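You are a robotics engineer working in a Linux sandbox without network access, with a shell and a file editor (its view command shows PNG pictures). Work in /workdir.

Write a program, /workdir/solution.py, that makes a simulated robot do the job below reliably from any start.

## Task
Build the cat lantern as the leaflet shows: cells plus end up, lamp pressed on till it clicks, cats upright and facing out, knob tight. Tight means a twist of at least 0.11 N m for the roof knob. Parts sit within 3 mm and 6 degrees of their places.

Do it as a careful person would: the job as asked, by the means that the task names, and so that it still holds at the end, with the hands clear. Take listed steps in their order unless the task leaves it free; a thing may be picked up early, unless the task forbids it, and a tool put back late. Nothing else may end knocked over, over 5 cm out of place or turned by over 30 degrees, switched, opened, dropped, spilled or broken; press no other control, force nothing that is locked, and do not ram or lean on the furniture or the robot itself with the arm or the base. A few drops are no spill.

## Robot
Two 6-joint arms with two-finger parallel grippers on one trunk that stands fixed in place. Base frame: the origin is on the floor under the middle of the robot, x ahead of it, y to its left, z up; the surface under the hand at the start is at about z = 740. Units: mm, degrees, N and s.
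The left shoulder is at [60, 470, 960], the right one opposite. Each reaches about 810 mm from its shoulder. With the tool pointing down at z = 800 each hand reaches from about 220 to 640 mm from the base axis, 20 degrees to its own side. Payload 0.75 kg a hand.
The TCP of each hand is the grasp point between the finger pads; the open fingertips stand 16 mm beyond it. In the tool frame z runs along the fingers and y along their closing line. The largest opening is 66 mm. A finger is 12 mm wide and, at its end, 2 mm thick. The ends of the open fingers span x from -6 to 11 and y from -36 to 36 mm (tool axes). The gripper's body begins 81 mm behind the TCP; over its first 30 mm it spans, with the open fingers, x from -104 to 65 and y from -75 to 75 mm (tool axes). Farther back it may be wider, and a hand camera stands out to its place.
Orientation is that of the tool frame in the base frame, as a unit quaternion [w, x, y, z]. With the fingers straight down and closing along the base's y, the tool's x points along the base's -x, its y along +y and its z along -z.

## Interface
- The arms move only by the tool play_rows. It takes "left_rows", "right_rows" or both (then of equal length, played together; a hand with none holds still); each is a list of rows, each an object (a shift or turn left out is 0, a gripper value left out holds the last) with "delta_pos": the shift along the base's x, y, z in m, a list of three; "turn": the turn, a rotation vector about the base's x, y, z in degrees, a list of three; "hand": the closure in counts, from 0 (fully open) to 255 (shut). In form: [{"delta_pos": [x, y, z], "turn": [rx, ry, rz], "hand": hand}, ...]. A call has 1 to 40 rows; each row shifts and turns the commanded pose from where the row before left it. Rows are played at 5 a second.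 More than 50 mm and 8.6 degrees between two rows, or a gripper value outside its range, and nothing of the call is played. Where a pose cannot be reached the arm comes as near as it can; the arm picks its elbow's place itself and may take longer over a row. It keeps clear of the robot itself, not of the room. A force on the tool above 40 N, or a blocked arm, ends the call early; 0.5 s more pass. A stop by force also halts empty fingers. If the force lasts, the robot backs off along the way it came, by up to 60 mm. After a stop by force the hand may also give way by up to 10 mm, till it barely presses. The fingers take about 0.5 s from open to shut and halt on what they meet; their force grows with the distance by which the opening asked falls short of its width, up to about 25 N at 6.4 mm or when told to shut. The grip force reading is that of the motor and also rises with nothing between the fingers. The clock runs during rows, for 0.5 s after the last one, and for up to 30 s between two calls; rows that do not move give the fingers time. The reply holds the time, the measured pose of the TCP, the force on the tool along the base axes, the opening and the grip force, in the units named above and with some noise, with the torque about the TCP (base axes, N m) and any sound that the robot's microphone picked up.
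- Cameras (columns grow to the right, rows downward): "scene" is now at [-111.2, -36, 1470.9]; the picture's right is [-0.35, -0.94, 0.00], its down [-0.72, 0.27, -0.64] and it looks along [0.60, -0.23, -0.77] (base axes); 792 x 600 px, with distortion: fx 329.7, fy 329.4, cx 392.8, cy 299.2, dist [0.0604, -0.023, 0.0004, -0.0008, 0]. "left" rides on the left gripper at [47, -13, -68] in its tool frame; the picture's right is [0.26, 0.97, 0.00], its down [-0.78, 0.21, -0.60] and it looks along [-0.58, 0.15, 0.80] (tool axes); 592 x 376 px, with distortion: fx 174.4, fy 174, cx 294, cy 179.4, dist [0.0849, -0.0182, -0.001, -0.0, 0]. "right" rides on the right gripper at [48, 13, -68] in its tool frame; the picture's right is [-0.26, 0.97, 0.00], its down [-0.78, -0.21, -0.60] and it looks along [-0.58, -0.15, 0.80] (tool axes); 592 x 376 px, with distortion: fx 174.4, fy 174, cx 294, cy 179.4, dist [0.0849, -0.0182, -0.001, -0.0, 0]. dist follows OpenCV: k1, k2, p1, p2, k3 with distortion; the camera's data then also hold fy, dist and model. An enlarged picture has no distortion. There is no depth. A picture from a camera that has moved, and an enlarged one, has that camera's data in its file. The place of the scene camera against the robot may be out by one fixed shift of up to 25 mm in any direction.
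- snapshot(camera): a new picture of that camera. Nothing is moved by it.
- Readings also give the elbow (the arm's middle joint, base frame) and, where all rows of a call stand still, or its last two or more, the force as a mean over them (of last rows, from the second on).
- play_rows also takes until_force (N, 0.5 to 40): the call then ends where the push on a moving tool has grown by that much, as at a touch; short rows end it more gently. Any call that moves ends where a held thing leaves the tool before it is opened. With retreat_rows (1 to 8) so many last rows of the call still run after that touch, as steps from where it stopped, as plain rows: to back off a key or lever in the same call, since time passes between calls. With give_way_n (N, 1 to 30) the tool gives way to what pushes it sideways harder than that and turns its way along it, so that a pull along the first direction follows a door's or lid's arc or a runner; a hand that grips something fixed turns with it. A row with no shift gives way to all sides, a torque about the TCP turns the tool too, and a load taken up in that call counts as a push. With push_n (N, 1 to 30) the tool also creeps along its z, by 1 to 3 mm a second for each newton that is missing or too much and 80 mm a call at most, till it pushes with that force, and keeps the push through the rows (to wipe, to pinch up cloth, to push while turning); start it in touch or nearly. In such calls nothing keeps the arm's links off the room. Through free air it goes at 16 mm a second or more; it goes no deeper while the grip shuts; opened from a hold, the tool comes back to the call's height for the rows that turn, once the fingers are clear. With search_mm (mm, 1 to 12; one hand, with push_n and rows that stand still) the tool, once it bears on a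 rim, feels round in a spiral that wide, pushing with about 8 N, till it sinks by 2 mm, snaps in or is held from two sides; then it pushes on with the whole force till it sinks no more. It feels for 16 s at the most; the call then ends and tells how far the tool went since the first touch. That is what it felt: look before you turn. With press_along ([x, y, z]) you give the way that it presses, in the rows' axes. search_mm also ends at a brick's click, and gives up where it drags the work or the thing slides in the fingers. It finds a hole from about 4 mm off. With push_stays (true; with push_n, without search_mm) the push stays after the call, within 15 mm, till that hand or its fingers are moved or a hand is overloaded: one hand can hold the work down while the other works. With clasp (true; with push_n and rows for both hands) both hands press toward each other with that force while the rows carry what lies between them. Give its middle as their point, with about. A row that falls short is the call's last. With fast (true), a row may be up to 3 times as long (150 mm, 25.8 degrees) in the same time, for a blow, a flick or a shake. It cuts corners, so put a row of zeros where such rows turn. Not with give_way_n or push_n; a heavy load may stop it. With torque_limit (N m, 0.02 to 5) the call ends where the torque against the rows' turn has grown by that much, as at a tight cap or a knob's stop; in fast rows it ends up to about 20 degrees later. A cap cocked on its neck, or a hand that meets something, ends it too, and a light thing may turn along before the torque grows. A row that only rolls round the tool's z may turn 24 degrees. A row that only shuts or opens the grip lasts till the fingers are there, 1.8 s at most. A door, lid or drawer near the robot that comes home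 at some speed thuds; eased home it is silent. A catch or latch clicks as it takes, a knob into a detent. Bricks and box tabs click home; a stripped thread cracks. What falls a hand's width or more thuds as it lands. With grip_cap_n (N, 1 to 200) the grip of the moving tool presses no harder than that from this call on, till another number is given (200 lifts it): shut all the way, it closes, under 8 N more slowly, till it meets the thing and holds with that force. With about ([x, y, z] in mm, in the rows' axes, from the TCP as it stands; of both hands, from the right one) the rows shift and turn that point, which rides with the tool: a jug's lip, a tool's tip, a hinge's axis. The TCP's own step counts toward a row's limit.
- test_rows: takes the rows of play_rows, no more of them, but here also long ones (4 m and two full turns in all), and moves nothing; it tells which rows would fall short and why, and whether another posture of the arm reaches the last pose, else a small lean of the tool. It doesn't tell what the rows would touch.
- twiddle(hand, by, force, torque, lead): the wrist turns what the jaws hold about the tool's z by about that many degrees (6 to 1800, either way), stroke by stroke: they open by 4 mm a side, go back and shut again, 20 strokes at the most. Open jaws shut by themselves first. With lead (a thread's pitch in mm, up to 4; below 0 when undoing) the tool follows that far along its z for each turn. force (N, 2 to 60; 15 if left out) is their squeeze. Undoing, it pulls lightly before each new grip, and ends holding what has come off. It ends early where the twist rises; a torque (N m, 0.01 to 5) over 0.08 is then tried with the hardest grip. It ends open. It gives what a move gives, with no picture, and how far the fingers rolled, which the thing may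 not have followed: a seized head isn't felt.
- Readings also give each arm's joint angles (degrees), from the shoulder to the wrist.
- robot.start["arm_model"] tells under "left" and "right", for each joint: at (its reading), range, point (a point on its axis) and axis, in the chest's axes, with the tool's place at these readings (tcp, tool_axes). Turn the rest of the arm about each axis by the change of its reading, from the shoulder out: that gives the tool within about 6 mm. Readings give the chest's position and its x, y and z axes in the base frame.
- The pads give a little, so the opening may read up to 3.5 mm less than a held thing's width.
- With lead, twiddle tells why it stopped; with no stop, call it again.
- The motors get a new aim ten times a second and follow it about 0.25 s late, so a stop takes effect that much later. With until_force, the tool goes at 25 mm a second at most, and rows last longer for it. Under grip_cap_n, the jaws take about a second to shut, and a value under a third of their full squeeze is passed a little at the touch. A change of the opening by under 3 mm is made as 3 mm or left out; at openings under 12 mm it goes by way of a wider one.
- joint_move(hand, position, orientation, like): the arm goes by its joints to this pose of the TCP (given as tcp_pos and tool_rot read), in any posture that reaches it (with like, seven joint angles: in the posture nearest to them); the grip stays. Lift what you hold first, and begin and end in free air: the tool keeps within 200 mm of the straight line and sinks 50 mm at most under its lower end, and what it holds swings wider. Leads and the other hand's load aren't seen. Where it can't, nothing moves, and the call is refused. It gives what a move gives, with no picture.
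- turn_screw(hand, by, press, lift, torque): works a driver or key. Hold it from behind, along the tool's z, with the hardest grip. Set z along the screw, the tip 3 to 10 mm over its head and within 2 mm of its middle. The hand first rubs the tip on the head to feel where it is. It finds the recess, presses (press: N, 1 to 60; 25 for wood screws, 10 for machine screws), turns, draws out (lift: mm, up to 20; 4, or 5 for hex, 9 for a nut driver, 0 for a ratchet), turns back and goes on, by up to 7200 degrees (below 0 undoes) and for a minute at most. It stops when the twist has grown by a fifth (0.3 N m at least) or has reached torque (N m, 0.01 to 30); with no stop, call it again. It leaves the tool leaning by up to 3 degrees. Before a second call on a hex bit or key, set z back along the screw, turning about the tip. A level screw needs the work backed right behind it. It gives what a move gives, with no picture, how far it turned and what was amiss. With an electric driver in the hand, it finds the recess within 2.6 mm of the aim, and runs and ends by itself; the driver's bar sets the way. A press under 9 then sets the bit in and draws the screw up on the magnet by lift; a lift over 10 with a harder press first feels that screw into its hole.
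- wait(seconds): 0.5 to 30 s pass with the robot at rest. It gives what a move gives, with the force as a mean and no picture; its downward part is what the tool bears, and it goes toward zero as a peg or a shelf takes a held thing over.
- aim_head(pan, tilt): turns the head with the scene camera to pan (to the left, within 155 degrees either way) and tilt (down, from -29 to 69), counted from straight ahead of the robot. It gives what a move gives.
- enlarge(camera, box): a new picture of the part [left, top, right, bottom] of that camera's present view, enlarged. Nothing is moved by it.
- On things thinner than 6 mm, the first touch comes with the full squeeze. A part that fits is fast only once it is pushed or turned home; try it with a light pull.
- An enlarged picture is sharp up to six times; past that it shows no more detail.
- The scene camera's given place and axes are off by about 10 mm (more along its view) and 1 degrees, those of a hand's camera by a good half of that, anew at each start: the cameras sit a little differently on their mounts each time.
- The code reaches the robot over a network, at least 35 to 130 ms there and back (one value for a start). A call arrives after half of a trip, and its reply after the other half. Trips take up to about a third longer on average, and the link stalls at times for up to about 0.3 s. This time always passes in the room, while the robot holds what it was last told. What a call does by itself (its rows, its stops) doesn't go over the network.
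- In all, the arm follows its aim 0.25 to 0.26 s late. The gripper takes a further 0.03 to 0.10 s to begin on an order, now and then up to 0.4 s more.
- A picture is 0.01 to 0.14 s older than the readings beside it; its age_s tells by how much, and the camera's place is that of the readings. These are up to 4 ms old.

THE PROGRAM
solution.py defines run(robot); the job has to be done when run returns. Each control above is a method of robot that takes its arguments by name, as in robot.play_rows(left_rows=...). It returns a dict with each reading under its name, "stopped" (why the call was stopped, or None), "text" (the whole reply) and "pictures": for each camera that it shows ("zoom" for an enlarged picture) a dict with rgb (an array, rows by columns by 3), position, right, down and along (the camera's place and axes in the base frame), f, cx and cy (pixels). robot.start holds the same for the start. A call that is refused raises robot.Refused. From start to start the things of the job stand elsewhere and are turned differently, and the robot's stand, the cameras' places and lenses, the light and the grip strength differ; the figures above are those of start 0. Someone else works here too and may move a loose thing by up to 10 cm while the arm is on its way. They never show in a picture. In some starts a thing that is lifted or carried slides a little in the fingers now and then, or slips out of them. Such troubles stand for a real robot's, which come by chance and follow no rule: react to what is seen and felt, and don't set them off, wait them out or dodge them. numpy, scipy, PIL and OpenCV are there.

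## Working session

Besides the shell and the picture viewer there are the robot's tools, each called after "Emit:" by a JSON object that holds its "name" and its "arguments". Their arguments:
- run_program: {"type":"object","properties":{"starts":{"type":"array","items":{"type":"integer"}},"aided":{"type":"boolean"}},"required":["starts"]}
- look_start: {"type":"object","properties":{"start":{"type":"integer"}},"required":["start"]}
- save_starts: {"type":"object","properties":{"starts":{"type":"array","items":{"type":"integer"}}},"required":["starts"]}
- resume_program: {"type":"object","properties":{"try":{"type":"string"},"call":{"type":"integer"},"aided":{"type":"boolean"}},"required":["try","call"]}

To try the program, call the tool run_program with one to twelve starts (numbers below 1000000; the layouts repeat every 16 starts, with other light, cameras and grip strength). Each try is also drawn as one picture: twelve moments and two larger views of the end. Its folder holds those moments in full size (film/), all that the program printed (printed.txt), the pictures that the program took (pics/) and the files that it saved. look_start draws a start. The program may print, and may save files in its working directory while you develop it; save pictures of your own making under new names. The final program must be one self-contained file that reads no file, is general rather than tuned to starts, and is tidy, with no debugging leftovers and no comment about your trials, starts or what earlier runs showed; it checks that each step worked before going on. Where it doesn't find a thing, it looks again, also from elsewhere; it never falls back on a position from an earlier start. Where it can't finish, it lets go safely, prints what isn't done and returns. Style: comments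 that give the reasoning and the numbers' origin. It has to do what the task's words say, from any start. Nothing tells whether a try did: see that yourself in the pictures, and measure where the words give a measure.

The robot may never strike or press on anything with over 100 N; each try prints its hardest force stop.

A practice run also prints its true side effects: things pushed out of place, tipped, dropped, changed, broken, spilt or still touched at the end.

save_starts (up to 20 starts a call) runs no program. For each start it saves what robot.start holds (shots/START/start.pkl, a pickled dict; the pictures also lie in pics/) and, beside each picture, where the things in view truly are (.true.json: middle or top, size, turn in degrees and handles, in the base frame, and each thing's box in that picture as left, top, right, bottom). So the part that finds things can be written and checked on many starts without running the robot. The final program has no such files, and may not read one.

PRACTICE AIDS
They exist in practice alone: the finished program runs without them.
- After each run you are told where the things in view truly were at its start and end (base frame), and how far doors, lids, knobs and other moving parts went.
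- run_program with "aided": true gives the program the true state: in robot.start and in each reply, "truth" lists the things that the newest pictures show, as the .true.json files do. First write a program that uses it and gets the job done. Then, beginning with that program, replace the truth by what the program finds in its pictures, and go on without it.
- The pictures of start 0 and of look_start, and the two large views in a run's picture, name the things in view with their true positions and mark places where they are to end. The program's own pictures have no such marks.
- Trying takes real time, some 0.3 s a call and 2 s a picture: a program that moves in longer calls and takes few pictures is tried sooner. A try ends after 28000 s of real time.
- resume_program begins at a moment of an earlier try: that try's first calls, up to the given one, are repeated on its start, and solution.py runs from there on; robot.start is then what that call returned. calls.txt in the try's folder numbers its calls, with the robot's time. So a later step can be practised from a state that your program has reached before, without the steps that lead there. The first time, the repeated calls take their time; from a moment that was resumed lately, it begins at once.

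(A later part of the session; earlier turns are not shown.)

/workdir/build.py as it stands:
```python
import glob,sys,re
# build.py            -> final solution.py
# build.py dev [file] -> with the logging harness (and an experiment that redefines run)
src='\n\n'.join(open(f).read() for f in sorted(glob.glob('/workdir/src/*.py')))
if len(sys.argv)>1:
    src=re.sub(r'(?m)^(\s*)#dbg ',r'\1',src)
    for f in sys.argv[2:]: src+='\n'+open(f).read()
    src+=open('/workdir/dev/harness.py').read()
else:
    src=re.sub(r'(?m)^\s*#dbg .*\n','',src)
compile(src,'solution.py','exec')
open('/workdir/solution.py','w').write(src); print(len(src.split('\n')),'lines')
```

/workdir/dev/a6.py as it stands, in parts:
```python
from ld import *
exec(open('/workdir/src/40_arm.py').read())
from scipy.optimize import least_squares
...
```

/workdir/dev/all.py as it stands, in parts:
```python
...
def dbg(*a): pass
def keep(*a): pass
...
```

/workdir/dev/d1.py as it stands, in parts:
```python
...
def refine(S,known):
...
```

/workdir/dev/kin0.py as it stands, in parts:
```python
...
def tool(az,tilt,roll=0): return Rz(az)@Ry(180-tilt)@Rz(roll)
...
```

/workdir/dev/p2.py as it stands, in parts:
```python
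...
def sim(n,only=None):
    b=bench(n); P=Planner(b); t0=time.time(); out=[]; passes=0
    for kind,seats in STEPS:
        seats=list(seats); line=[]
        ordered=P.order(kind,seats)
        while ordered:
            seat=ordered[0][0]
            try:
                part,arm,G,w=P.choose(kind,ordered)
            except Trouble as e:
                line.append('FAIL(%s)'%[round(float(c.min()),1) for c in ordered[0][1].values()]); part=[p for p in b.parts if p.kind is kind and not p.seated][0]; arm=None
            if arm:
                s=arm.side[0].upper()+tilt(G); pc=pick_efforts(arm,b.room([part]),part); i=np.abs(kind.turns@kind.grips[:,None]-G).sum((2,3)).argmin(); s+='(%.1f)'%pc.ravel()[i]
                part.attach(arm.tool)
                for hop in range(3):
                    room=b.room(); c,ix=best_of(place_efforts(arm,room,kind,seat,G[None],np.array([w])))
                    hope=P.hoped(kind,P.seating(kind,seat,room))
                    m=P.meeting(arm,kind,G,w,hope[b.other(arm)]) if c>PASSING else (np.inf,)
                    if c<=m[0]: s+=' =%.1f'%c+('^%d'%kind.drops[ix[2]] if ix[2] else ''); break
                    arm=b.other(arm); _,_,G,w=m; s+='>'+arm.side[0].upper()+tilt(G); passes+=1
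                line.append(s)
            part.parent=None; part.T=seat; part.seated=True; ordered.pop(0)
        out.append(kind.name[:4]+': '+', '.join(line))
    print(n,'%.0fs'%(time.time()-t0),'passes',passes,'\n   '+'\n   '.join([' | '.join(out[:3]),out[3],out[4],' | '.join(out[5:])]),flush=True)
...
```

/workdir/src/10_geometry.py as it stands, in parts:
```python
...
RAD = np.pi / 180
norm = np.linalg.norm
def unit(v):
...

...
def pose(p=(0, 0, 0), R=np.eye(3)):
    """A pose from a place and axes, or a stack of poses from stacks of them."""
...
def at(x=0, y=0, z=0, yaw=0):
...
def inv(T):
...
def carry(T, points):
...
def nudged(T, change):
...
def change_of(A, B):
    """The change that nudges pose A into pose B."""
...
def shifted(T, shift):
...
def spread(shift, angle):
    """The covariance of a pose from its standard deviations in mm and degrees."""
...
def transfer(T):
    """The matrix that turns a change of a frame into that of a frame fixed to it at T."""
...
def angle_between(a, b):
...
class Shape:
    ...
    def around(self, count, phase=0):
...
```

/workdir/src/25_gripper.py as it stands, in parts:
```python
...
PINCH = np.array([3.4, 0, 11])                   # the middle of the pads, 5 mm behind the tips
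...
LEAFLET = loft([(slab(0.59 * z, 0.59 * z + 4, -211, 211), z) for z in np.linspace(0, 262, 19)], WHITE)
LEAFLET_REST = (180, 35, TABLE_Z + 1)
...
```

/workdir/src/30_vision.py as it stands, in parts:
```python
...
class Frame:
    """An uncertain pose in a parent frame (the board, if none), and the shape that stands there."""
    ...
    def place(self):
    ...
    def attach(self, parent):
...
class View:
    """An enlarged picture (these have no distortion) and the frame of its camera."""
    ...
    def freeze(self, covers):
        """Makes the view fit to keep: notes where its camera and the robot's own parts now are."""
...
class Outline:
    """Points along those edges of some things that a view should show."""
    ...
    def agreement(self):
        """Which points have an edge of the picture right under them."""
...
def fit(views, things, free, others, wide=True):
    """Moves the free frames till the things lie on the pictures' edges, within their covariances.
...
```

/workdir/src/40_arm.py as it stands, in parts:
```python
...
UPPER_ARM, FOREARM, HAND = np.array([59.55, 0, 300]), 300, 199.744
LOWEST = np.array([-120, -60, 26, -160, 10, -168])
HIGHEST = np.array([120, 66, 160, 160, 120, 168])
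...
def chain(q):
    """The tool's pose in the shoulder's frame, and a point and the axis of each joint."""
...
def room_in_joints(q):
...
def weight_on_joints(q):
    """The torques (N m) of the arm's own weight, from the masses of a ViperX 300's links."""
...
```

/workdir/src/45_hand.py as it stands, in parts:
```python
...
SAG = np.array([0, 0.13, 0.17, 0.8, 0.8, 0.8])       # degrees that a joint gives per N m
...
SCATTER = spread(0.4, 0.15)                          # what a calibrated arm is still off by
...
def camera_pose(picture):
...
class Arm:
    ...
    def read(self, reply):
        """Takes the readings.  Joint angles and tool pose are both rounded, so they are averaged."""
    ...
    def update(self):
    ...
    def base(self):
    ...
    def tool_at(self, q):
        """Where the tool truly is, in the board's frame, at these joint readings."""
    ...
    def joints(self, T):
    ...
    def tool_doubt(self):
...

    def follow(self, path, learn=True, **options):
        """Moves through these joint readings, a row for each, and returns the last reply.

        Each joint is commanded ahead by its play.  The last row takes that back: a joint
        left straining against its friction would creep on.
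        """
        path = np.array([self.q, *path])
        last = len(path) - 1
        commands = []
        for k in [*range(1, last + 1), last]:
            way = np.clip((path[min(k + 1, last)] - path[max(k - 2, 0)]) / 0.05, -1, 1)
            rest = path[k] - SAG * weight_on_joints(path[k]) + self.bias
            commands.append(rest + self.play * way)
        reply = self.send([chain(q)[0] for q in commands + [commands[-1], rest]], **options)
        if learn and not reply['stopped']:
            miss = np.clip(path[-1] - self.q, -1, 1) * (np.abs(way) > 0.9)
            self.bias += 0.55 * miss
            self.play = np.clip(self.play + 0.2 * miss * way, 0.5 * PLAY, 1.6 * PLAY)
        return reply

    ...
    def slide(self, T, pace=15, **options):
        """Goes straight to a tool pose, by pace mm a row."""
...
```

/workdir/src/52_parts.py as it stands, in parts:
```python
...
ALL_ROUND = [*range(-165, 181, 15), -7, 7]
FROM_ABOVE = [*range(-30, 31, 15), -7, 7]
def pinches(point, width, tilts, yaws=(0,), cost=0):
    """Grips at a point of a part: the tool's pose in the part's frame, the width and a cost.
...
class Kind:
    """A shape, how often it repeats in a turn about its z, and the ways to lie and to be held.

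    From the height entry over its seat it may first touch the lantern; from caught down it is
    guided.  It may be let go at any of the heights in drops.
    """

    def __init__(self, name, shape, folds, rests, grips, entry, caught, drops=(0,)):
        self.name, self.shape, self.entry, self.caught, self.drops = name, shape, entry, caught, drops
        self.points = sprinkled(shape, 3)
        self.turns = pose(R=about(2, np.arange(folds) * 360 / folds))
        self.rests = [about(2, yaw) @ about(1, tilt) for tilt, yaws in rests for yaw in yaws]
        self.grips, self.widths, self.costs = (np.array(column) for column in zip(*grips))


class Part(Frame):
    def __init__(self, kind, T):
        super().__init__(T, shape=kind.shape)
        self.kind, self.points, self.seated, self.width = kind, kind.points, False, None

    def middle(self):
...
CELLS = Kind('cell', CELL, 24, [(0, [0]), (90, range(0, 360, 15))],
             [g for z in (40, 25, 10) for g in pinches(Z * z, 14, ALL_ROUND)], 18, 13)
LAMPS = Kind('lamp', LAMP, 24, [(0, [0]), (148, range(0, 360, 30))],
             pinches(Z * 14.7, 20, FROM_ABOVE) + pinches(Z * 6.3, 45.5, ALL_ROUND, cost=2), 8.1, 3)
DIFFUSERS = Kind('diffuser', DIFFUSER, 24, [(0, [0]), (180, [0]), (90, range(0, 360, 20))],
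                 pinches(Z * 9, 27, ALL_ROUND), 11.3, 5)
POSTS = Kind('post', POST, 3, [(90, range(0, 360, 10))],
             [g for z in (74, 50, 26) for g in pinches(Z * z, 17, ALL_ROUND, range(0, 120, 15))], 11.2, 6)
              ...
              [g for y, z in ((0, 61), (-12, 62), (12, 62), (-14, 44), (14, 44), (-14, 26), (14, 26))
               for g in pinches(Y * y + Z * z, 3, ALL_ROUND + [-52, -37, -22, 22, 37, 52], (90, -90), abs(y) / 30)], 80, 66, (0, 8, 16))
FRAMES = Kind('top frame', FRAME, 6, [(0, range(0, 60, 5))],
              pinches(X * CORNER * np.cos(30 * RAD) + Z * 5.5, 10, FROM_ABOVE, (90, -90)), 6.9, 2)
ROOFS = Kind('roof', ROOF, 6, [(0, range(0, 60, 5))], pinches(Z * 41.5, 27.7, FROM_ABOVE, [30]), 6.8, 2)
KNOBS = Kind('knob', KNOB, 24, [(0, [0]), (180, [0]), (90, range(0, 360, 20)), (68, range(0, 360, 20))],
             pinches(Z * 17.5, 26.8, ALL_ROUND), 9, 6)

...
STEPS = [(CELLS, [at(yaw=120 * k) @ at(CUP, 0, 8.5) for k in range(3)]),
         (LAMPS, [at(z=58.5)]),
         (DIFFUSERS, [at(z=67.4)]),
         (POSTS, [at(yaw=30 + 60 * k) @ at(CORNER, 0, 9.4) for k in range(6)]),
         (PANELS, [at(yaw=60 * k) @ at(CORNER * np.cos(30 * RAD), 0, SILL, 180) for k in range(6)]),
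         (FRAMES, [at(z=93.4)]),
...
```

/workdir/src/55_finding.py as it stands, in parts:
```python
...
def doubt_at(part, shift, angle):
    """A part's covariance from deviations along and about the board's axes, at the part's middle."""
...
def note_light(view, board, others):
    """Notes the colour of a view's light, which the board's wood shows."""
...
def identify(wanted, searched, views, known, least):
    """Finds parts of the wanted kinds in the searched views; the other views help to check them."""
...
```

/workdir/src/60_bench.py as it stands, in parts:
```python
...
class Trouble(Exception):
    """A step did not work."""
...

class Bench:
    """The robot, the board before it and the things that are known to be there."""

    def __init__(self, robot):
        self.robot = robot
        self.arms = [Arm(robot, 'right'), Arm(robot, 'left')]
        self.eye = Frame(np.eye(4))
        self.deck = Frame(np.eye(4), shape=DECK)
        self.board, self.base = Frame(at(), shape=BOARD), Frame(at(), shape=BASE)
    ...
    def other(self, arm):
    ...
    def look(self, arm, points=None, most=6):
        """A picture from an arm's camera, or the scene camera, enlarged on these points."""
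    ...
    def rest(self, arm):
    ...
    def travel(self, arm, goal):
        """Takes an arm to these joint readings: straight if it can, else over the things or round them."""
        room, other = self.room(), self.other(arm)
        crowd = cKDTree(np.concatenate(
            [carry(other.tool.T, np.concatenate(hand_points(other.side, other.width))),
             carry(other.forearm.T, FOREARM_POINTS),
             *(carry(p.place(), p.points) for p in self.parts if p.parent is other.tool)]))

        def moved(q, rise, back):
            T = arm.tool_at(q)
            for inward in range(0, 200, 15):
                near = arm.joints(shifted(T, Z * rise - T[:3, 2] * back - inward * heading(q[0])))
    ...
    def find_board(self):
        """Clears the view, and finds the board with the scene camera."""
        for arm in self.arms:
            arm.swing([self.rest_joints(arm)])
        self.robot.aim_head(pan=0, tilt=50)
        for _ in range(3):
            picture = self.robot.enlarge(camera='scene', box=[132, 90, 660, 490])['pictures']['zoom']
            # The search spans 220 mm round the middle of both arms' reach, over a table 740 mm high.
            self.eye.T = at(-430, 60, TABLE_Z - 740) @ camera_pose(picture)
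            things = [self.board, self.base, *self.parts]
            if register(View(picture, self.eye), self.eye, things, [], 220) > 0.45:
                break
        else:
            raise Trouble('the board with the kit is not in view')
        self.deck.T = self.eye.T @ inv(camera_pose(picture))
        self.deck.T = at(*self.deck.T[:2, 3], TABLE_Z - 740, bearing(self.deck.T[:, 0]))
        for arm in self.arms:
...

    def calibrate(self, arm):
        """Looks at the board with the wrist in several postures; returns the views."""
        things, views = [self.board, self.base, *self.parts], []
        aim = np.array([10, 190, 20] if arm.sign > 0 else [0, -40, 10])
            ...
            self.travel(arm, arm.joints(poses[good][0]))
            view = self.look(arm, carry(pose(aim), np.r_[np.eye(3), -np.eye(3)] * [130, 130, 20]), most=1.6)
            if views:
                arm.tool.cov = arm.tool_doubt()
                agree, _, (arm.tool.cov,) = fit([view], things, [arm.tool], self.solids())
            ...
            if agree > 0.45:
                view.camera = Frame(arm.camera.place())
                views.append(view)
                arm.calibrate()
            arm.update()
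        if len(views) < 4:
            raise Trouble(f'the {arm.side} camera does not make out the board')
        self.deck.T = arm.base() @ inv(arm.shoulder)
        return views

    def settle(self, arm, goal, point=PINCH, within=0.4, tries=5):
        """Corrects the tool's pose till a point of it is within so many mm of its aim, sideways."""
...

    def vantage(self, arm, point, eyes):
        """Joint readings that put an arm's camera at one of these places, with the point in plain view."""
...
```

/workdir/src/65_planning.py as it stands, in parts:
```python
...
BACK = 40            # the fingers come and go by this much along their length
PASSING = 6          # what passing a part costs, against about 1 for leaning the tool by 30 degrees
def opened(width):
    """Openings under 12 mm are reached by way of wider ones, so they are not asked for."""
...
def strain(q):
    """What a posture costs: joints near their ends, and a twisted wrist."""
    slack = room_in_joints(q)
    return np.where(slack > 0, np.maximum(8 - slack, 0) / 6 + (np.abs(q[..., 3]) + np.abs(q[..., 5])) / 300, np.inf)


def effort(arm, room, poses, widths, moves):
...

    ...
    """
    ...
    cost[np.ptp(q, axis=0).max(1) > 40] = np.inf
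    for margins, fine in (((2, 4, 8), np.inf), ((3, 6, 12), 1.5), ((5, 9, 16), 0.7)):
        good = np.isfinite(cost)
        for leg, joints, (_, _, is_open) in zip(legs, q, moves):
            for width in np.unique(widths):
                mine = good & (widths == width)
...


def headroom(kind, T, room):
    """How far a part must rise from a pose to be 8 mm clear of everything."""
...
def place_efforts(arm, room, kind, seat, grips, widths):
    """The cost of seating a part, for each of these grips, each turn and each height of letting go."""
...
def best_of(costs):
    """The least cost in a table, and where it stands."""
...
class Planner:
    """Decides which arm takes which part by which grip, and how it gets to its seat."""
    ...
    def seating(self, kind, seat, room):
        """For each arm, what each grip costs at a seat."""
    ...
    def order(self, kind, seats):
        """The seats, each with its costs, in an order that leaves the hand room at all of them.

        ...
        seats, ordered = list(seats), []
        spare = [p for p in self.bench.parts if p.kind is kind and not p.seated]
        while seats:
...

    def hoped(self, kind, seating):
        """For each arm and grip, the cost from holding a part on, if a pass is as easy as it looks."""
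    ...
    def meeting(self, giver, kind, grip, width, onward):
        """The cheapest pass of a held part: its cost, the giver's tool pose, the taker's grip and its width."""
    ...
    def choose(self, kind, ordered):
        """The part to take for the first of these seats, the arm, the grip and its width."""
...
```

```bash
cd /workdir && python - <<'EOF'
import re
def sub(f,a,b,n=1):
    s=open(f).read(); assert a in s,(f,a); open(f,'w').write(s.replace(a,b) if n==0 else s.replace(a,b,n))
# arm limits
sub('src/40_arm.py','LOWEST = np.array([-120, -60, 26,','LOWEST = np.array([-120, -60, 20,')
sub('src/65_planning.py','''    slack = room_in_joints(q)
    return np.where(slack > 0, np.maximum(8 - slack, 0) / 6 + (np.abs(q[..., 3]) + np.abs(q[..., 5])) / 300, np.inf)''',
'''    slack = room_in_joints(q)
    cost = np.maximum(10 - slack, 0) ** 2 / 40 + (np.abs(q[..., 3]) + np.abs(q[..., 5])) / 300
    return np.where(slack > 0, cost, np.inf)''')
sub('src/65_planning.py','(((2, 4, 8), np.inf), ((3, 6, 12), 1.5), ((5, 9, 16), 0.7))','(((1, 2, 5), np.inf), ((2, 4, 8), 8), ((3, 6, 12), 1.5), ((5, 9, 16), 0.7))')
sub('src/65_planning.py','''    for margins, fine in (((1, 2, 5), np.inf), ((2, 4, 8), 8), ((3, 6, 12), 1.5), ((5, 9, 16), 0.7)):
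        good = np.isfinite(cost)
''','''    good = np.isfinite(cost)
    for margins, fine in (((1, 2, 5), np.inf), ((2, 4, 8), 8), ((3, 6, 12), 1.5), ((5, 9, 16), 0.7)):
''')
sub('src/65_planning.py','not p.seated','p.seat is None',0)
sub('src/52_parts.py','''        self.kind, self.points, self.seated, self.width = kind, kind.points, False, None
''','''        self.kind, self.points = kind, kind.points
        self.seat = self.width = None
''')
sub('src/52_parts.py','''    From the height entry over its seat it may first touch the lantern; from caught down it is
    guided.  It may be let go at any of the heights in drops.
    """

    def __init__(self, name, shape, folds, rests, grips, entry, caught, drops=(0,)):
        self.name, self.shape, self.entry, self.caught, self.drops = name, shape, entry, caught, drops
''','''    From the height entry over its seat it may first touch the lantern; from caught down it is
    guided, by parts of the kind bearer or else by the base.  It may be let go at any of the
    heights in drops.
    """

    def __init__(self, name, shape, folds, rests, grips, entry, caught, bearer=None, drops=(0,)):
        self.name, self.shape, self.folds = name, shape, folds
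        self.entry, self.caught, self.bearer, self.drops = entry, caught, bearer, drops
''')
sub('src/52_parts.py','pinches(Z * 14.7, 20, FROM_ABOVE) + pinches(Z * 6.3, 45.5, ALL_ROUND, cost=2), 8.1, 3)',
'''[g for tilt in FROM_ABOVE for g in pinches(Z * (15 + abs(tilt) / 16), 20, [tilt])]
             + pinches(Z * 6.3, 45.5, ALL_ROUND, cost=2), 8.1, 3)''')
sub('src/52_parts.py','pinches(Z * 9, 27, ALL_ROUND), 11.3, 5)','pinches(Z * 9, 27, ALL_ROUND), 11.3, 5, LAMPS)')
sub('src/52_parts.py','80, 66, (0, 8, 16))','80, 66, POSTS, (0, 8, 16))')
sub('src/52_parts.py','(90, -90)), 6.9, 2)','(90, -90)), 6.9, 0, POSTS)')
sub('src/52_parts.py','[30]), 6.8, 2)','[30]), 6.8, 2, FRAMES)')
sub('src/52_parts.py','pinches(Z * 17.5, 26.8, ALL_ROUND), 9, 6)','pinches(Z * 17.5, 26.8, ALL_ROUND), 9, 6, ROOFS)')
# arm: anchor
sub('src/45_hand.py','''    def follow(self''','''    def anchor(self, seen):
        """Makes the readings agree, in postures near this one, with the camera's pose as seen."""
        self.update()
        self.local = seen @ inv(self.camera.place()) @ self.local
        self.update()

    def follow(self''')
s=open('src/60_bench.py').read()
i=s.index('    def settle('); j=s.index('    def vantage(')
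s=s[:i]+s[j:]
s=s.replace('''        self.deck.T = self.eye.T @ inv(camera_pose(picture))
''','''        self.find_leaflet(View(picture, self.eye))
        self.deck.T = self.eye.T @ inv(camera_pose(picture))
''')
s=s.replace('''    def calibrate(self, arm):''','''    def find_leaflet(self, view):
        """Puts the leaflet in place of the wedge that has stood for it."""
        tries = [Frame(at(*LEAFLET_REST) @ at(y=y), spread((20, 25, 0.3), (0.1, 0.5, 6)), shape=LEAFLET) for y in (-60, 0, 60)]
        fits = [fit([view], [leaflet], [leaflet], self.parts)[0] for leaflet in tries]
        #dbg dbg('leaflet',fits,tries[np.argmax(fits)].T[:3,3])
        if max(fits) > 0.75:
            self.leaflet = tries[np.argmax(fits)]

    def calibrate(self, arm):''')
s=s.replace('''        """Looks at the board with the wrist in several postures; returns the views."""
        things, views = [self.board, self.base, *self.parts], []''','''        """Looks at the board with the wrist in several postures."""
        things = [self.board, self.base, *self.parts]''')
s=s.replace("            if views:\n","            if arm.sightings:\n").replace('''                view.camera = Frame(arm.camera.place())
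                views.append(view)
''','').replace("if len(views) < 4:","if len(arm.sightings) < 4:").replace("        return views\n","")
s=s.replace('''        room, other = self.room(), self.other(arm)
''','''        room, other = self.room(), self.other(arm)
''')
s+='''
    def covers(self):
        return [self.deck, *self.arms[0].body, *self.arms[1].body]

    def known(self):
        return [self.board, self.base, *self.parts] + [self.leaflet] * (self.leaflet.shape is LEAFLET)

    def locate_tool(self, arm, view):
        """Finds an arm's pose from the known things in a view of its camera, and learns from it."""
        arm.tool.cov = arm.tool_doubt() + SCATTER
        things = [self.board, self.base, *(p for p in self.parts if p.parent is None)]
        agree, count, (cov,) = fit([view], things, [arm.tool], self.solids())
        #dbg dbg('  tool',arm.side,agree,count,change_of(arm.tool_at(arm.q),arm.tool.T))
        if agree < 0.45 or count < 150:
            arm.update()
            return
        seen, arm.tool.cov = arm.camera.place(), cov
        arm.calibrate()
        arm.anchor(seen)

    def overview(self):
        """Enlarged pictures of the whole table from the scene camera, whose pose they refine."""
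        for arm in self.arms:
            self.rest(arm)
        views = [self.look(None, around((x, y, 0), (120, 165, 0))).freeze(self.covers())
                 for x in (-125, 85) for y in (-330, 0, 330)]
        for _ in range(2):
            self.eye.cov = transfer(self.eye.T) @ spread(1.5, 0.5) @ transfer(self.eye.T).T
            fit(views, [self.board, self.base, *self.parts], [self.eye], [], wide=False)
        return views

    def close_views(self, points):
        """Views from above these points of the table, each taken by the nearer arm."""
        views = []
        for arm in self.arms:
            for point in (np.array([x, y, 10]) for x, y in points if (y > 50) == (arm.sign > 0)):
                home = unit((arm.stand[:3, 3] - point) * [1, 1, 0])
                q = self.vantage(arm, point, [point + Z * 220 + home * k for k in (0, 50, 100, 160)])
                if q is not None:
                    self.travel(arm, q)
                    view = self.look(arm, around(point, (125, 125, 20)), most=3)
                    self.locate_tool(arm, view)
                    views.append(view.freeze(self.covers()))
            self.rest(arm)
        return views

    def search(self, wanted, near=None):
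        """Finds parts of the wanted kinds, looking first round the point near, if one is given."""
        points = [(x, y) for x, ys in ((-150, (-300, -70, 140, 350)), (90, (-300, -70, 140, 300, 420))) for y in ys]
        batches = [points]
        if near is not None:
            points.sort(key=lambda point: norm(point - near[:2]))
            batches = [points[:2], points[2:]]
        wanted, views = list(wanted), []

        def take(searched, least):
            for part in identify(wanted, searched, views, self.known(), least) if wanted else []:
                #dbg dbg('found',part.kind.name,part.rating,part.middle(),angle_between(part.T[:3,2],Z))
                wanted.remove(part.kind)
                self.parts.append(part)

        tiles = self.overview()
        for batch in batches:
            close = self.close_views(batch) if wanted else []
            views += [note_light(view, self.board, self.known()) for view in close + tiles * (not views)]
            for searched in [tiles] + [[view] for view in close]:
                take(searched, 0.5)
        take(views, 0.42)
        if wanted:
            raise Trouble(f'a {wanted[0].name} is nowhere to be seen')

    def measure(self, arm, part, bearers=(), focus=None):
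        """Measures a part against an arm's tool, within its covariance; returns the share of it that agrees.

        The hand's camera gives the finest measure across its view, and the scene camera adds the depth.
        """
        points = carry(part.place(), part.points[::5])
        wide = self.look(arm, around(part.middle(), 110), most=1.6)
        self.locate_tool(arm, wide)
        views = [self.look(arm, np.r_[points, around(part.middle(), 20)], most=5), self.look(None, points)]
        if focus is not None:
            views.append(self.look(arm, focus, most=5))
        solids, first = self.solids(), part.T
        fit(views, [part], [part], solids)
        for bearer in bearers:
            fit(views, [bearer], [bearer], solids)
        arm.tool.cov = SCATTER
        things = [self.board, self.base, part, *bearers]
        fit(views + [wide], things, [arm.tool, part, *bearers], solids, wide=False)
        arm.anchor(arm.camera.place())
        agree = np.concatenate([Outline(view, [part], solids).agreement() for view in views])
        #dbg dbg('  measure',part.kind.name,[(round(float(a.mean()),2),len(a)) for a in (Outline(v,[part],solids).agreement() for v in views) if len(a)],change_of(first,part.T))
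        #dbg for v in views: keep(v,things,solids,part.kind.name)
        return agree.sum() / (len(agree) + 20)
'''
s=s.replace('''class Bench:''','''def around(point, size):
    """The corners of a box that reaches so far from a point."""
    return point + (np.indices((2, 2, 2)).reshape(3, -1).T * 2 - 1) * np.array(size)


class Bench:''')
s=s.replace("carry(pose(aim), np.r_[np.eye(3), -np.eye(3)] * [130, 130, 20])","around(aim, (110, 110, 20))")
open('src/60_bench.py','w').write(s)
EOF
cat > src/70_building.py <<'EOF'
# ---------------------------------------------------------------- building

class Lost(Trouble):
    """A part is not where it was thought to be."""

    def __init__(self, part):
        super().__init__(f'the {part.kind.name} is not where it was')
        self.part = part


def doubt_in_hand(part, shift, angle):
    """A held part's covariance.  Between the pads it can slide, and swing about their closing line."""
    J = transfer(pose(-PINCH) @ part.T)
    return J @ spread((shift, 0.6, shift), (0.8, angle, 2)) @ J.T


class Builder:
    """Takes the parts one by one to their seats, and checks each move by sight and touch."""

    def __init__(self, robot):
        self.bench = Bench(robot)
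        self.planner = Planner(self.bench)

    def check_held(self, arm, part):
        """The pads give by up to 3.5 mm; on the thin panels they read 1.2 mm less."""
        if arm.width < max(part.width - 5, 0.8):
            raise Lost(part)

    def measure_held(self, arm, part, bearers=(), focus=None):
        self.check_held(arm, part)
        first = part.T
        for shift, angle in ((1, 2.5), (4, 12)):
            part.T, part.cov = first, doubt_in_hand(part, shift, angle)
            if self.bench.measure(arm, part, bearers, focus) > 0.4:
                return
        raise Trouble(f'the {part.kind.name} cannot be made out in the hand')

    def take(self, arm, part, grip, width):
        """With the open hand BACK mm from a part: measures it, reaches for it and shuts the fingers."""
        for _ in range(3):
            if self.bench.measure(arm, part) < 0.3:
                raise Lost(part)
            goal = part.place() @ grip
            miss = change_of(arm.tool.T, goal @ at(z=-BACK))
            if norm(miss[:2]) < 2.5 and norm(miss[3:]) < 4:
                break
            arm.slide(goal @ at(z=-BACK))
        for back in (14, 4, 0):
            if arm.slide(goal @ at(z=-back), 8)['stopped']:
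                break
        miss = change_of(goal, arm.tool.T)
        #dbg dbg('reached',miss,arm.force)
        if norm(miss[:3]) < 3:
            arm.grip(0)
            #dbg dbg('gripped',part.kind.name,arm.width,change_of(goal,arm.tool.T),arm.force)
            if max(width - 4, 0.8) < arm.width < width + 1.5:
                # The pads centre the part and square it to themselves.
                return inv(nudged(grip, miss * [1, 0, 1, 0, 1, 0]))
            arm.grip(opened(width))
        arm.slide(goal @ at(z=-BACK))
        raise Trouble(f'the fingers did not get hold of the {part.kind.name}')

    def pick(self, part, arm, grip, width):
        bench = self.bench
        bench.rest(bench.other(arm))
        arm.grip(opened(width))
        bench.travel(arm, arm.joints(part.T @ grip @ at(z=-BACK)))
        part.cov = doubt_at(part, (2, 2, 0.7), (1.5, 1.5, 3))
        held = self.take(arm, part, grip, width)
        rise = headroom(part.kind, part.T, bench.room([part]))
        part.parent, part.T, part.width = arm.tool, held, width
        arm.slide(shifted(arm.tool.T, Z * rise), 7)
        self.check_held(arm, part)

    def hand_over(self, giver, part, meeting, grip, width):
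        bench, taker = self.bench, self.bench.other(giver)
        bench.rest(taker)
        bench.travel(giver, giver.joints(meeting))
        self.measure_held(giver, part)
        taker.grip(opened(width))
        bench.travel(taker, taker.joints(part.place() @ grip @ at(z=-BACK)))
        part.cov = doubt_at(part, 1.5, 0.7)
        held = self.take(taker, part, grip, width)
        giver.grip(opened(part.width))
        part.parent, part.T, part.width = taker.tool, held, width
        giver.slide(giver.tool.T @ at(z=-BACK - 20), 10)
        self.measure_held(taker, part)
        bench.rest(giver)

    def guides(self, kind, seat):
        """The seated parts that guide a part to this seat."""
        found = [p for p in self.bench.parts if p.kind is kind.bearer and norm((p.seat - seat)[:2, 3]) < kind.shape.radius]
        for part in found:
            part.cov = spread(0.3, (0.8, 0.8, 1)) if part.kind is POSTS else spread((1, 1, 0.5), (0.5, 0.5, 1))
        return found

    def lower(self, arm, part, seat, drop):
        """Brings a held part over its seat and lets it down, feeling whether it goes in."""
        bench, kind = self.bench, part.kind

        def tool_for(height):
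            return shifted(guided(seat, bearers, height), Z * height) @ inv(part.T)

        def felt(height, pace):
            """Goes down to a height; returns how far the part stays above it."""
            goal = tool_for(height)
            stopped = arm.slide(goal, pace, learn=False)['stopped']
            self.check_held(arm, part)
            #dbg dbg('  down',height,part.place()[:3,3]-(goal@part.T)[:3,3],arm.force)
            return np.inf if stopped else (part.place() - goal @ part.T)[2, 3]

        bearers = self.guides(kind, seat)
        rise = max(headroom(kind, seat, bench.room()), kind.entry + 8)
        bench.travel(arm, arm.joints(tool_for(rise + 6)))
        self.measure_held(arm, part, bearers)
        for _ in range(6):
            arm.slide(tool_for(kind.entry + 4), 6)
            lowest = part.points[part.points[:, 2] < 8]
            self.measure_held(arm, part, self.guides(kind, seat), np.r_[
                carry(part.place(), lowest), around(carry(seat, Z * kind.entry), 16)])
            for _ in range(4):
                goal = tool_for(kind.entry + 2.5)
                arm.slide(goal)
                miss = norm((carry(part.place(), lowest) - carry(goal @ part.T, lowest))[:, :2], axis=1).max()
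                #dbg dbg('  hover',miss,part.place()[:3,3]-(goal@part.T)[:3,3],arm.force)
                if miss < 0.9:
                    break
            steps = np.linspace(kind.entry, kind.caught, int((kind.entry - kind.caught) / 4) + 2)[1:]
            if all(felt(height, 2) < 2.2 for height in steps):
                break
        else:
            raise Trouble(f'the {kind.name} does not go into its seat')
        for height in np.linspace(kind.caught, drop - 0.5, int((kind.caught - drop) / 14) + 2)[1:]:
            if felt(height, 3) > 3:
                break

    def let_go(self, arm, part):
        arm.grip(opened(part.width))
        part.attach(None)
        arm.slide(arm.tool.T @ at(z=-BACK), 8)

    def check_seated(self, arm, part, seat, drop):
        part.T = shifted(guided(seat, self.guides(part.kind, seat), 0), Z * drop / 3)
        part.cov = spread((0.7, 0.7, 2 + drop / 2), (1.2, 1.2, 1.5))
        if self.bench.measure(arm, part) < 0.3:
            raise Lost(part)
        miss = change_of(seat, part.T)
        #dbg dbg('SEATED',part.kind.name,miss)
        if norm(miss[:3]) > 2.8 or norm(miss[3:]) > 5:
            raise Trouble(f'the {part.kind.name} does not sit right')
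        part.seat = seat

    def bring(self, part, seat):
        """Takes a held part to its seat, by way of the other hand where that is better."""
        bench, kind = self.bench, part.kind
        for _ in range(4):
            arm = next(a for a in bench.arms if a.tool is part.parent)
            room, grip = bench.room(), inv(part.T)
            cost, (_, k, d) = best_of(place_efforts(arm, room, kind, seat, grip[None], np.array([part.width])))
            passing = (np.inf,)
            if cost > PASSING:
                onward = self.planner.hoped(kind, self.planner.seating(kind, seat, room))[bench.other(arm)]
                passing = self.planner.meeting(arm, kind, grip, part.width, onward)
            #dbg dbg('bring',arm.side,cost,kind.drops[d],passing[0])
            if passing[0] < cost:
                self.hand_over(arm, part, *passing[1:])
            elif np.isfinite(cost):
                seat = seat @ kind.turns[k]
                self.lower(arm, part, seat, kind.drops[d])
                #dbg if kind is LAMPS: try_press(self,arm,part)
                #dbg if kind is KNOBS: return try_knob(self,arm,part,seat)
                self.let_go(arm, part)
                self.check_seated(arm, part, seat, kind.drops[d])
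                return
        raise Trouble(f'no hand can bring the {kind.name} to its place')

    def fill(self, kind, ordered):
        """Puts a part in the first of these seats.  What slips or has been moved is sought anew."""
        bench = self.bench
        for tries_left in range(4, -1, -1):
            try:
                part = next((p for p in bench.parts if p.parent), None)
                if part is None:
                    part, *how = self.planner.choose(kind, ordered)
                    #dbg dbg('CHOSE',kind.name,part.middle(),how[0].side,'tilt',angle_between(how[1][:3,2],-Z),carry(how[1],PINCH))
                    self.pick(part, *how)
                self.bring(part, ordered[0][0])
                return
            except Trouble as trouble:
                #dbg dbg('TROUBLE',trouble)
                if not tries_left:
                    raise
                if isinstance(trouble, Lost):
                    bench.parts.remove(trouble.part)
                    bench.search([kind], trouble.part.middle())

    def build(self):
        bench = self.bench
        bench.find_board()
        for arm in bench.arms:
            bench.calibrate(arm)
            bench.rest(arm)
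        bench.search([CELLS, CELLS, CELLS, LAMPS, DIFFUSERS, ROOFS, KNOBS])
        for kind, seats in STEPS:
            #dbg if kind in SKIP: continue
            ordered = self.planner.order(kind, seats)
            while ordered:
                self.fill(kind, ordered)
                ordered.pop(0)
        for arm in bench.arms:
            bench.rest(arm)


def guided(seat, bearers, height):
    """A seat, shifted and turned as far as its guides stand off their own seats at a height over it."""
    if not bearers:
        return seat
    meant = np.concatenate([around([*b.seat[:2, 3], seat[2, 3] + height], (3, 3, 0)) for b in bearers])
    found = np.concatenate([carry(b.T @ inv(b.seat), points) for b, points in zip(bearers, meant.reshape(-1, 8, 3))])
    a, b = ((points - points.mean(0)) @ [1, 1j, 0] for points in (meant, found))
    yaw = np.angle((b * a.conj()).sum()) / RAD
    return pose(found.mean(0) * [1, 1, 0]) @ at(yaw=yaw) @ pose(-meant.mean(0) * [1, 1, 0]) @ seat


def run(robot):
    try:
        Builder(robot).build()
        print('The lantern is built.')
    except Trouble as trouble:
        #dbg dbg('GAVE UP',trouble)
        print('Not done:', trouble)
EOF
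cat > dev/x3.py <<'EOF'
SKIP=[]
def try_press(self,arm,part):
    for n in (8,14,20,28):
        r=arm.robot.play_rows(**{arm.side+'_rows':[{}]*8},push_n=n,press_along=[0,0,-1]); arm.read(r)
        dbg('press',n,part.place()[:3,3],arm.force,arm.width)
        if 'click' in r['text']: break
    arm.sent=chain(arm.q - SAG * weight_on_joints(arm.q) + arm.bias)[0]
def try_knob(self,arm,part,seat):
    dbg('knob at',part.place()[:3,3],arm.force)
    for k in range(3):
        r=arm.robot.twiddle(hand=arm.side,by=720,force=15,torque=0.2,lead=1.25); arm.read(r)
        dbg('twiddle',part.place()[:3,3],arm.force,r['text'][:400])
        v=self.bench.look(None,around(part.middle(),30)); keep(v,[part],self.bench.solids(),'knob')
    arm.sent=chain(arm.q - SAG * weight_on_joints(arm.q) + arm.bias)[0]
    self.let_go(arm,part); self.check_seated(arm,part,seat,0)
EOF
python build.py dev dev/x3.py && sed -i 's/not p.seated/p.seat is None/; s/part.seated=True/part.seat=seat/' dev/p2.py
```

```text
1914 lines
```

Emit:
{"name": "run_program", "arguments": {"starts": [21,26,23,24]}}

```text
start 21: the program ran to its end; ended at 382 s after 260 calls; force stops 0; side effects: ln globe is still touched; picture: runs/011_start21/film.png
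truly, at the start (base frame, mm): alkaline cell middle [247.0, 170.0, 765.0], turned 5.0 degrees; alkaline cell middle [337.0, 119.0, 779.0], turned 29.0 degrees; alkaline cell middle [267.0, -149.0, 779.0], turned -145.0 degrees; lamp diffuser middle [345.0, -324.0, 763.0], turned 51.0 degrees; corner post middle [382.0, -8.0, 801.0], turned -90.0 degrees; corner post middle [382.0, -58.0, 801.0], turned -90.0 degrees; corner post middle [437.0, -8.0, 801.0], turned -90.0 degrees; corner post middle [437.0, -58.0, 801.0], turned -90.0 degrees; corner post middle [492.0, -8.0, 801.0], turned -90.0 degrees; corner post middle [492.0, -58.0, 801.0], turned -90.0 degrees; cat panel middle [383.0, 145.0, 789.0], turned -90.0 degrees; cat panel middle [383.0, 65.0, 789.0], turned -90.0 degrees; cat panel middle [438.0, 145.0, 789.0], turned -90.0 degrees; cat panel middle [438.0, 65.0, 789.0], turned -90.0 degrees; cat panel middle [493.0, 145.0, 789.0], turned -90.0 degrees; cat panel middle [493.0, 65.0, 789.0], turned -90.0 degrees
truly, at the end (base frame, mm): alkaline cell middle [405.0, -179.0, 787.0], turned 95.0 degrees; alkaline cell middle [382.0, -166.0, 787.0], turned 77.0 degrees; alkaline cell middle [383.0, -193.0, 787.0], turned -144.0 degrees; lamp diffuser middle [491.0, -106.0, 873.0], turned 68.0 degrees; corner post middle [383.0, -7.0, 801.0], turned -90.0 degrees; corner post middle [383.0, -57.0, 801.0], turned -90.0 degrees; corner post middle [438.0, -7.0, 801.0], turned -90.0 degrees; corner post middle [438.0, -57.0, 801.0], turned -90.0 degrees; corner post middle [493.0, -7.0, 801.0], turned -90.0 degrees; corner post middle [493.0, -57.0, 801.0], turned -90.0 degrees; cat panel middle [385.0, 146.0, 789.0], turned -90.0 degrees; cat panel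 middle [385.0, 66.0, 789.0], turned -90.0 degrees; cat panel middle [440.0, 146.0, 789.0], turned -90.0 degrees; cat panel middle [440.0, 66.0, 789.0], turned -90.0 degrees; cat panel middle [495.0, 146.0, 789.0], turned -90.0 degrees; cat panel middle [495.0, 66.0, 789.0], turned -90.0 degrees
Not done: no hand can bring the diffuser to its place
 381.1 #260 END real 661 cpu 81

start 26: the program ran to its end; ended at 501 s after 311 calls; force stops 0; side effects: none; picture: runs/011_start26/film.png
truly, at the start (base frame, mm): alkaline cell middle [349.0, 317.0, 779.0], turned -146.0 degrees; alkaline cell middle [284.0, 209.0, 779.0], turned -177.0 degrees; alkaline cell middle [287.0, 61.0, 779.0], turned 7.0 degrees; lamp diffuser middle [265.0, -49.0, 763.0], turned -47.0 degrees; corner post middle [382.0, 142.0, 801.0], turned -90.0 degrees; corner post middle [382.0, 92.0, 801.0], turned -90.0 degrees; corner post middle [437.0, 142.0, 801.0], turned -90.0 degrees; corner post middle [437.0, 92.0, 801.0], turned -90.0 degrees; corner post middle [492.0, 142.0, 801.0], turned -90.0 degrees; corner post middle [492.0, 92.0, 801.0], turned -90.0 degrees; cat panel middle [383.0, 295.0, 789.0], turned -90.0 degrees; cat panel middle [383.0, 215.0, 789.0], turned -90.0 degrees; cat panel middle [438.0, 295.0, 789.0], turned -90.0 degrees; cat panel middle [438.0, 215.0, 789.0], turned -90.0 degrees; cat panel middle [493.0, 295.0, 789.0], turned -90.0 degrees; cat panel middle [493.0, 215.0, 789.0], turned -90.0 degrees
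truly, at the end (base frame, mm): alkaline cell middle [388.0, -31.0, 787.0], turned -170.0 degrees; alkaline cell middle [411.0, -44.0, 787.0], turned -143.0 degrees; alkaline cell middle [388.0, -57.0, 787.0], turned 5.0 degrees; lamp diffuser middle [271.0, -64.0, 763.0], turned -47.0 degrees; corner post middle [386.0, 128.0, 801.0], turned -85.0 degrees; corner post middle [387.0, 77.0, 801.0], turned -89.0 degrees; corner post middle [441.0, 128.0, 801.0], turned -89.0 degrees; corner post middle [442.0, 78.0, 801.0], turned -89.0 degrees; corner post middle [496.0, 129.0, 801.0], turned -89.0 degrees; corner post middle [497.0, 79.0, 801.0], turned -89.0 degrees; cat panel middle [383.0, 281.0, 789.0], turned -89.0 degrees; cat panel middle [385.0, 201.0, 789.0], turned -89.0 degrees; cat panel middle [438.0, 281.0, 789.0], turned -89.0 degrees; cat panel middle [440.0, 201.0, 789.0], turned -89.0 degrees; cat panel middle [493.0, 282.0, 789.0], turned -89.0 degrees; cat panel middle [495.0, 202.0, 789.0], turned -89.0 degrees
Not done: a lamp is nowhere to be seen
 501.3 #311 END real 926 cpu 148

start 23: the program ran to its end; ended at 451 s after 294 calls; force stops 0; side effects: ln globe is still touched; picture: runs/011_start23/film.png
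truly, at the start (base frame, mm): alkaline cell middle [325.0, 148.0, 765.0], turned 14.0 degrees; alkaline cell middle [398.0, 53.0, 779.0], turned 69.0 degrees; alkaline cell middle [279.0, -60.0, 747.0], turned 87.0 degrees; lamp diffuser middle [348.0, -216.0, 763.0], turned 142.0 degrees; corner post middle [432.0, -58.0, 801.0], turned -90.0 degrees; corner post middle [432.0, -108.0, 801.0], turned -90.0 degrees; corner post middle [487.0, -58.0, 801.0], turned -90.0 degrees; corner post middle [487.0, -108.0, 801.0], turned -90.0 degrees; corner post middle [542.0, -58.0, 801.0], turned -90.0 degrees; corner post middle [542.0, -108.0, 801.0], turned -90.0 degrees; cat panel middle [433.0, 95.0, 789.0], turned -90.0 degrees; cat panel middle [433.0, 15.0, 789.0], turned -90.0 degrees; cat panel middle [488.0, 95.0, 789.0], turned -90.0 degrees; cat panel middle [488.0, 15.0, 789.0], turned -90.0 degrees; cat panel middle [543.0, 95.0, 789.0], turned -90.0 degrees; cat panel middle [543.0, 15.0, 789.0], turned -90.0 degrees
truly, at the end (base frame, mm): alkaline cell middle [434.0, -215.0, 787.0], turned -112.0 degrees; alkaline cell middle [458.0, -228.0, 787.0], turned 22.0 degrees; alkaline cell middle [434.0, -242.0, 787.0], turned -85.0 degrees; lamp diffuser middle [491.0, -201.0, 861.0], turned 133.0 degrees; corner post middle [435.0, -56.0, 801.0], turned -90.0 degrees; corner post middle [435.0, -106.0, 801.0], turned -90.0 degrees; corner post middle [490.0, -56.0, 801.0], turned -90.0 degrees; corner post middle [490.0, -106.0, 801.0], turned -90.0 degrees; corner post middle [545.0, -56.0, 801.0], turned -90.0 degrees; corner post middle [545.0, -106.0, 801.0], turned -90.0 degrees; cat panel middle [437.0, 97.0, 789.0], turned -90.0 degrees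; cat panel middle [437.0, 17.0, 789.0], turned -90.0 degrees; cat panel middle [492.0, 97.0, 789.0], turned -90.0 degrees; cat panel middle [492.0, 17.0, 789.0], turned -90.0 degrees; cat panel middle [547.0, 97.0, 789.0], turned -90.0 degrees; cat panel middle [547.0, 17.0, 789.0], turned -90.0 degrees
Not done: no hand can bring the diffuser to its place
 449.8 #294 END real 794 cpu 95

start 24: the program ran to its end; ended at 318 s after 172 calls; force stops 0; side effects: ln cell3 is still touched; picture: runs/011_start24/film.png
truly, at the start (base frame, mm): alkaline cell middle [399.0, 318.0, 747.0], turned 3.0 degrees; alkaline cell middle [373.0, 234.0, 779.0], turned -48.0 degrees; alkaline cell middle [279.0, -63.0, 747.0], turned -91.0 degrees; lamp diffuser middle [348.0, -275.0, 763.0], turned -78.0 degrees; corner post middle [432.0, 92.0, 801.0], turned -90.0 degrees; corner post middle [432.0, 42.0, 801.0], turned -90.0 degrees; corner post middle [487.0, 92.0, 801.0], turned -90.0 degrees; corner post middle [487.0, 42.0, 801.0], turned -90.0 degrees; corner post middle [542.0, 92.0, 801.0], turned -90.0 degrees; corner post middle [542.0, 42.0, 801.0], turned -90.0 degrees; cat panel middle [433.0, 245.0, 789.0], turned -90.0 degrees; cat panel middle [433.0, 165.0, 789.0], turned -90.0 degrees; cat panel middle [488.0, 245.0, 789.0], turned -90.0 degrees; cat panel middle [488.0, 165.0, 789.0], turned -90.0 degrees; cat panel middle [543.0, 245.0, 789.0], turned -90.0 degrees; cat panel middle [543.0, 165.0, 789.0], turned -90.0 degrees
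truly, at the end (base frame, mm): alkaline cell middle [456.0, -81.0, 787.0], turned 11.0 degrees; alkaline cell middle [433.0, -67.0, 787.0], turned -49.0 degrees; alkaline cell middle [279.0, -62.0, 759.0], turned -91.0 degrees; lamp diffuser middle [348.0, -275.0, 763.0], turned -78.0 degrees; corner post middle [432.0, 92.0, 801.0], turned -90.0 degrees; corner post middle [432.0, 42.0, 801.0], turned -90.0 degrees; corner post middle [487.0, 92.0, 801.0], turned -90.0 degrees; corner post middle [487.0, 42.0, 801.0], turned -90.0 degrees; corner post middle [542.0, 92.0, 801.0], turned -90.0 degrees; corner post middle [542.0, 42.0, 801.0], turned -90.0 degrees; cat panel middle [434.0, 245.0, 789.0], turned -90.0 degrees; cat panel middle [434.0, 165.0, 789.0], turned -90.0 degrees; cat panel middle [489.0, 245.0, 789.0], turned -90.0 degrees; cat panel middle [489.0, 165.0, 789.0], turned -90.0 degrees; cat panel middle [544.0, 245.0, 789.0], turned -90.0 degrees; cat panel middle [544.0, 165.0, 789.0], turned -90.0 degrees
Not done: no hand can bring the cell to its place
 318.1 #172 END real 587 cpu 144
```

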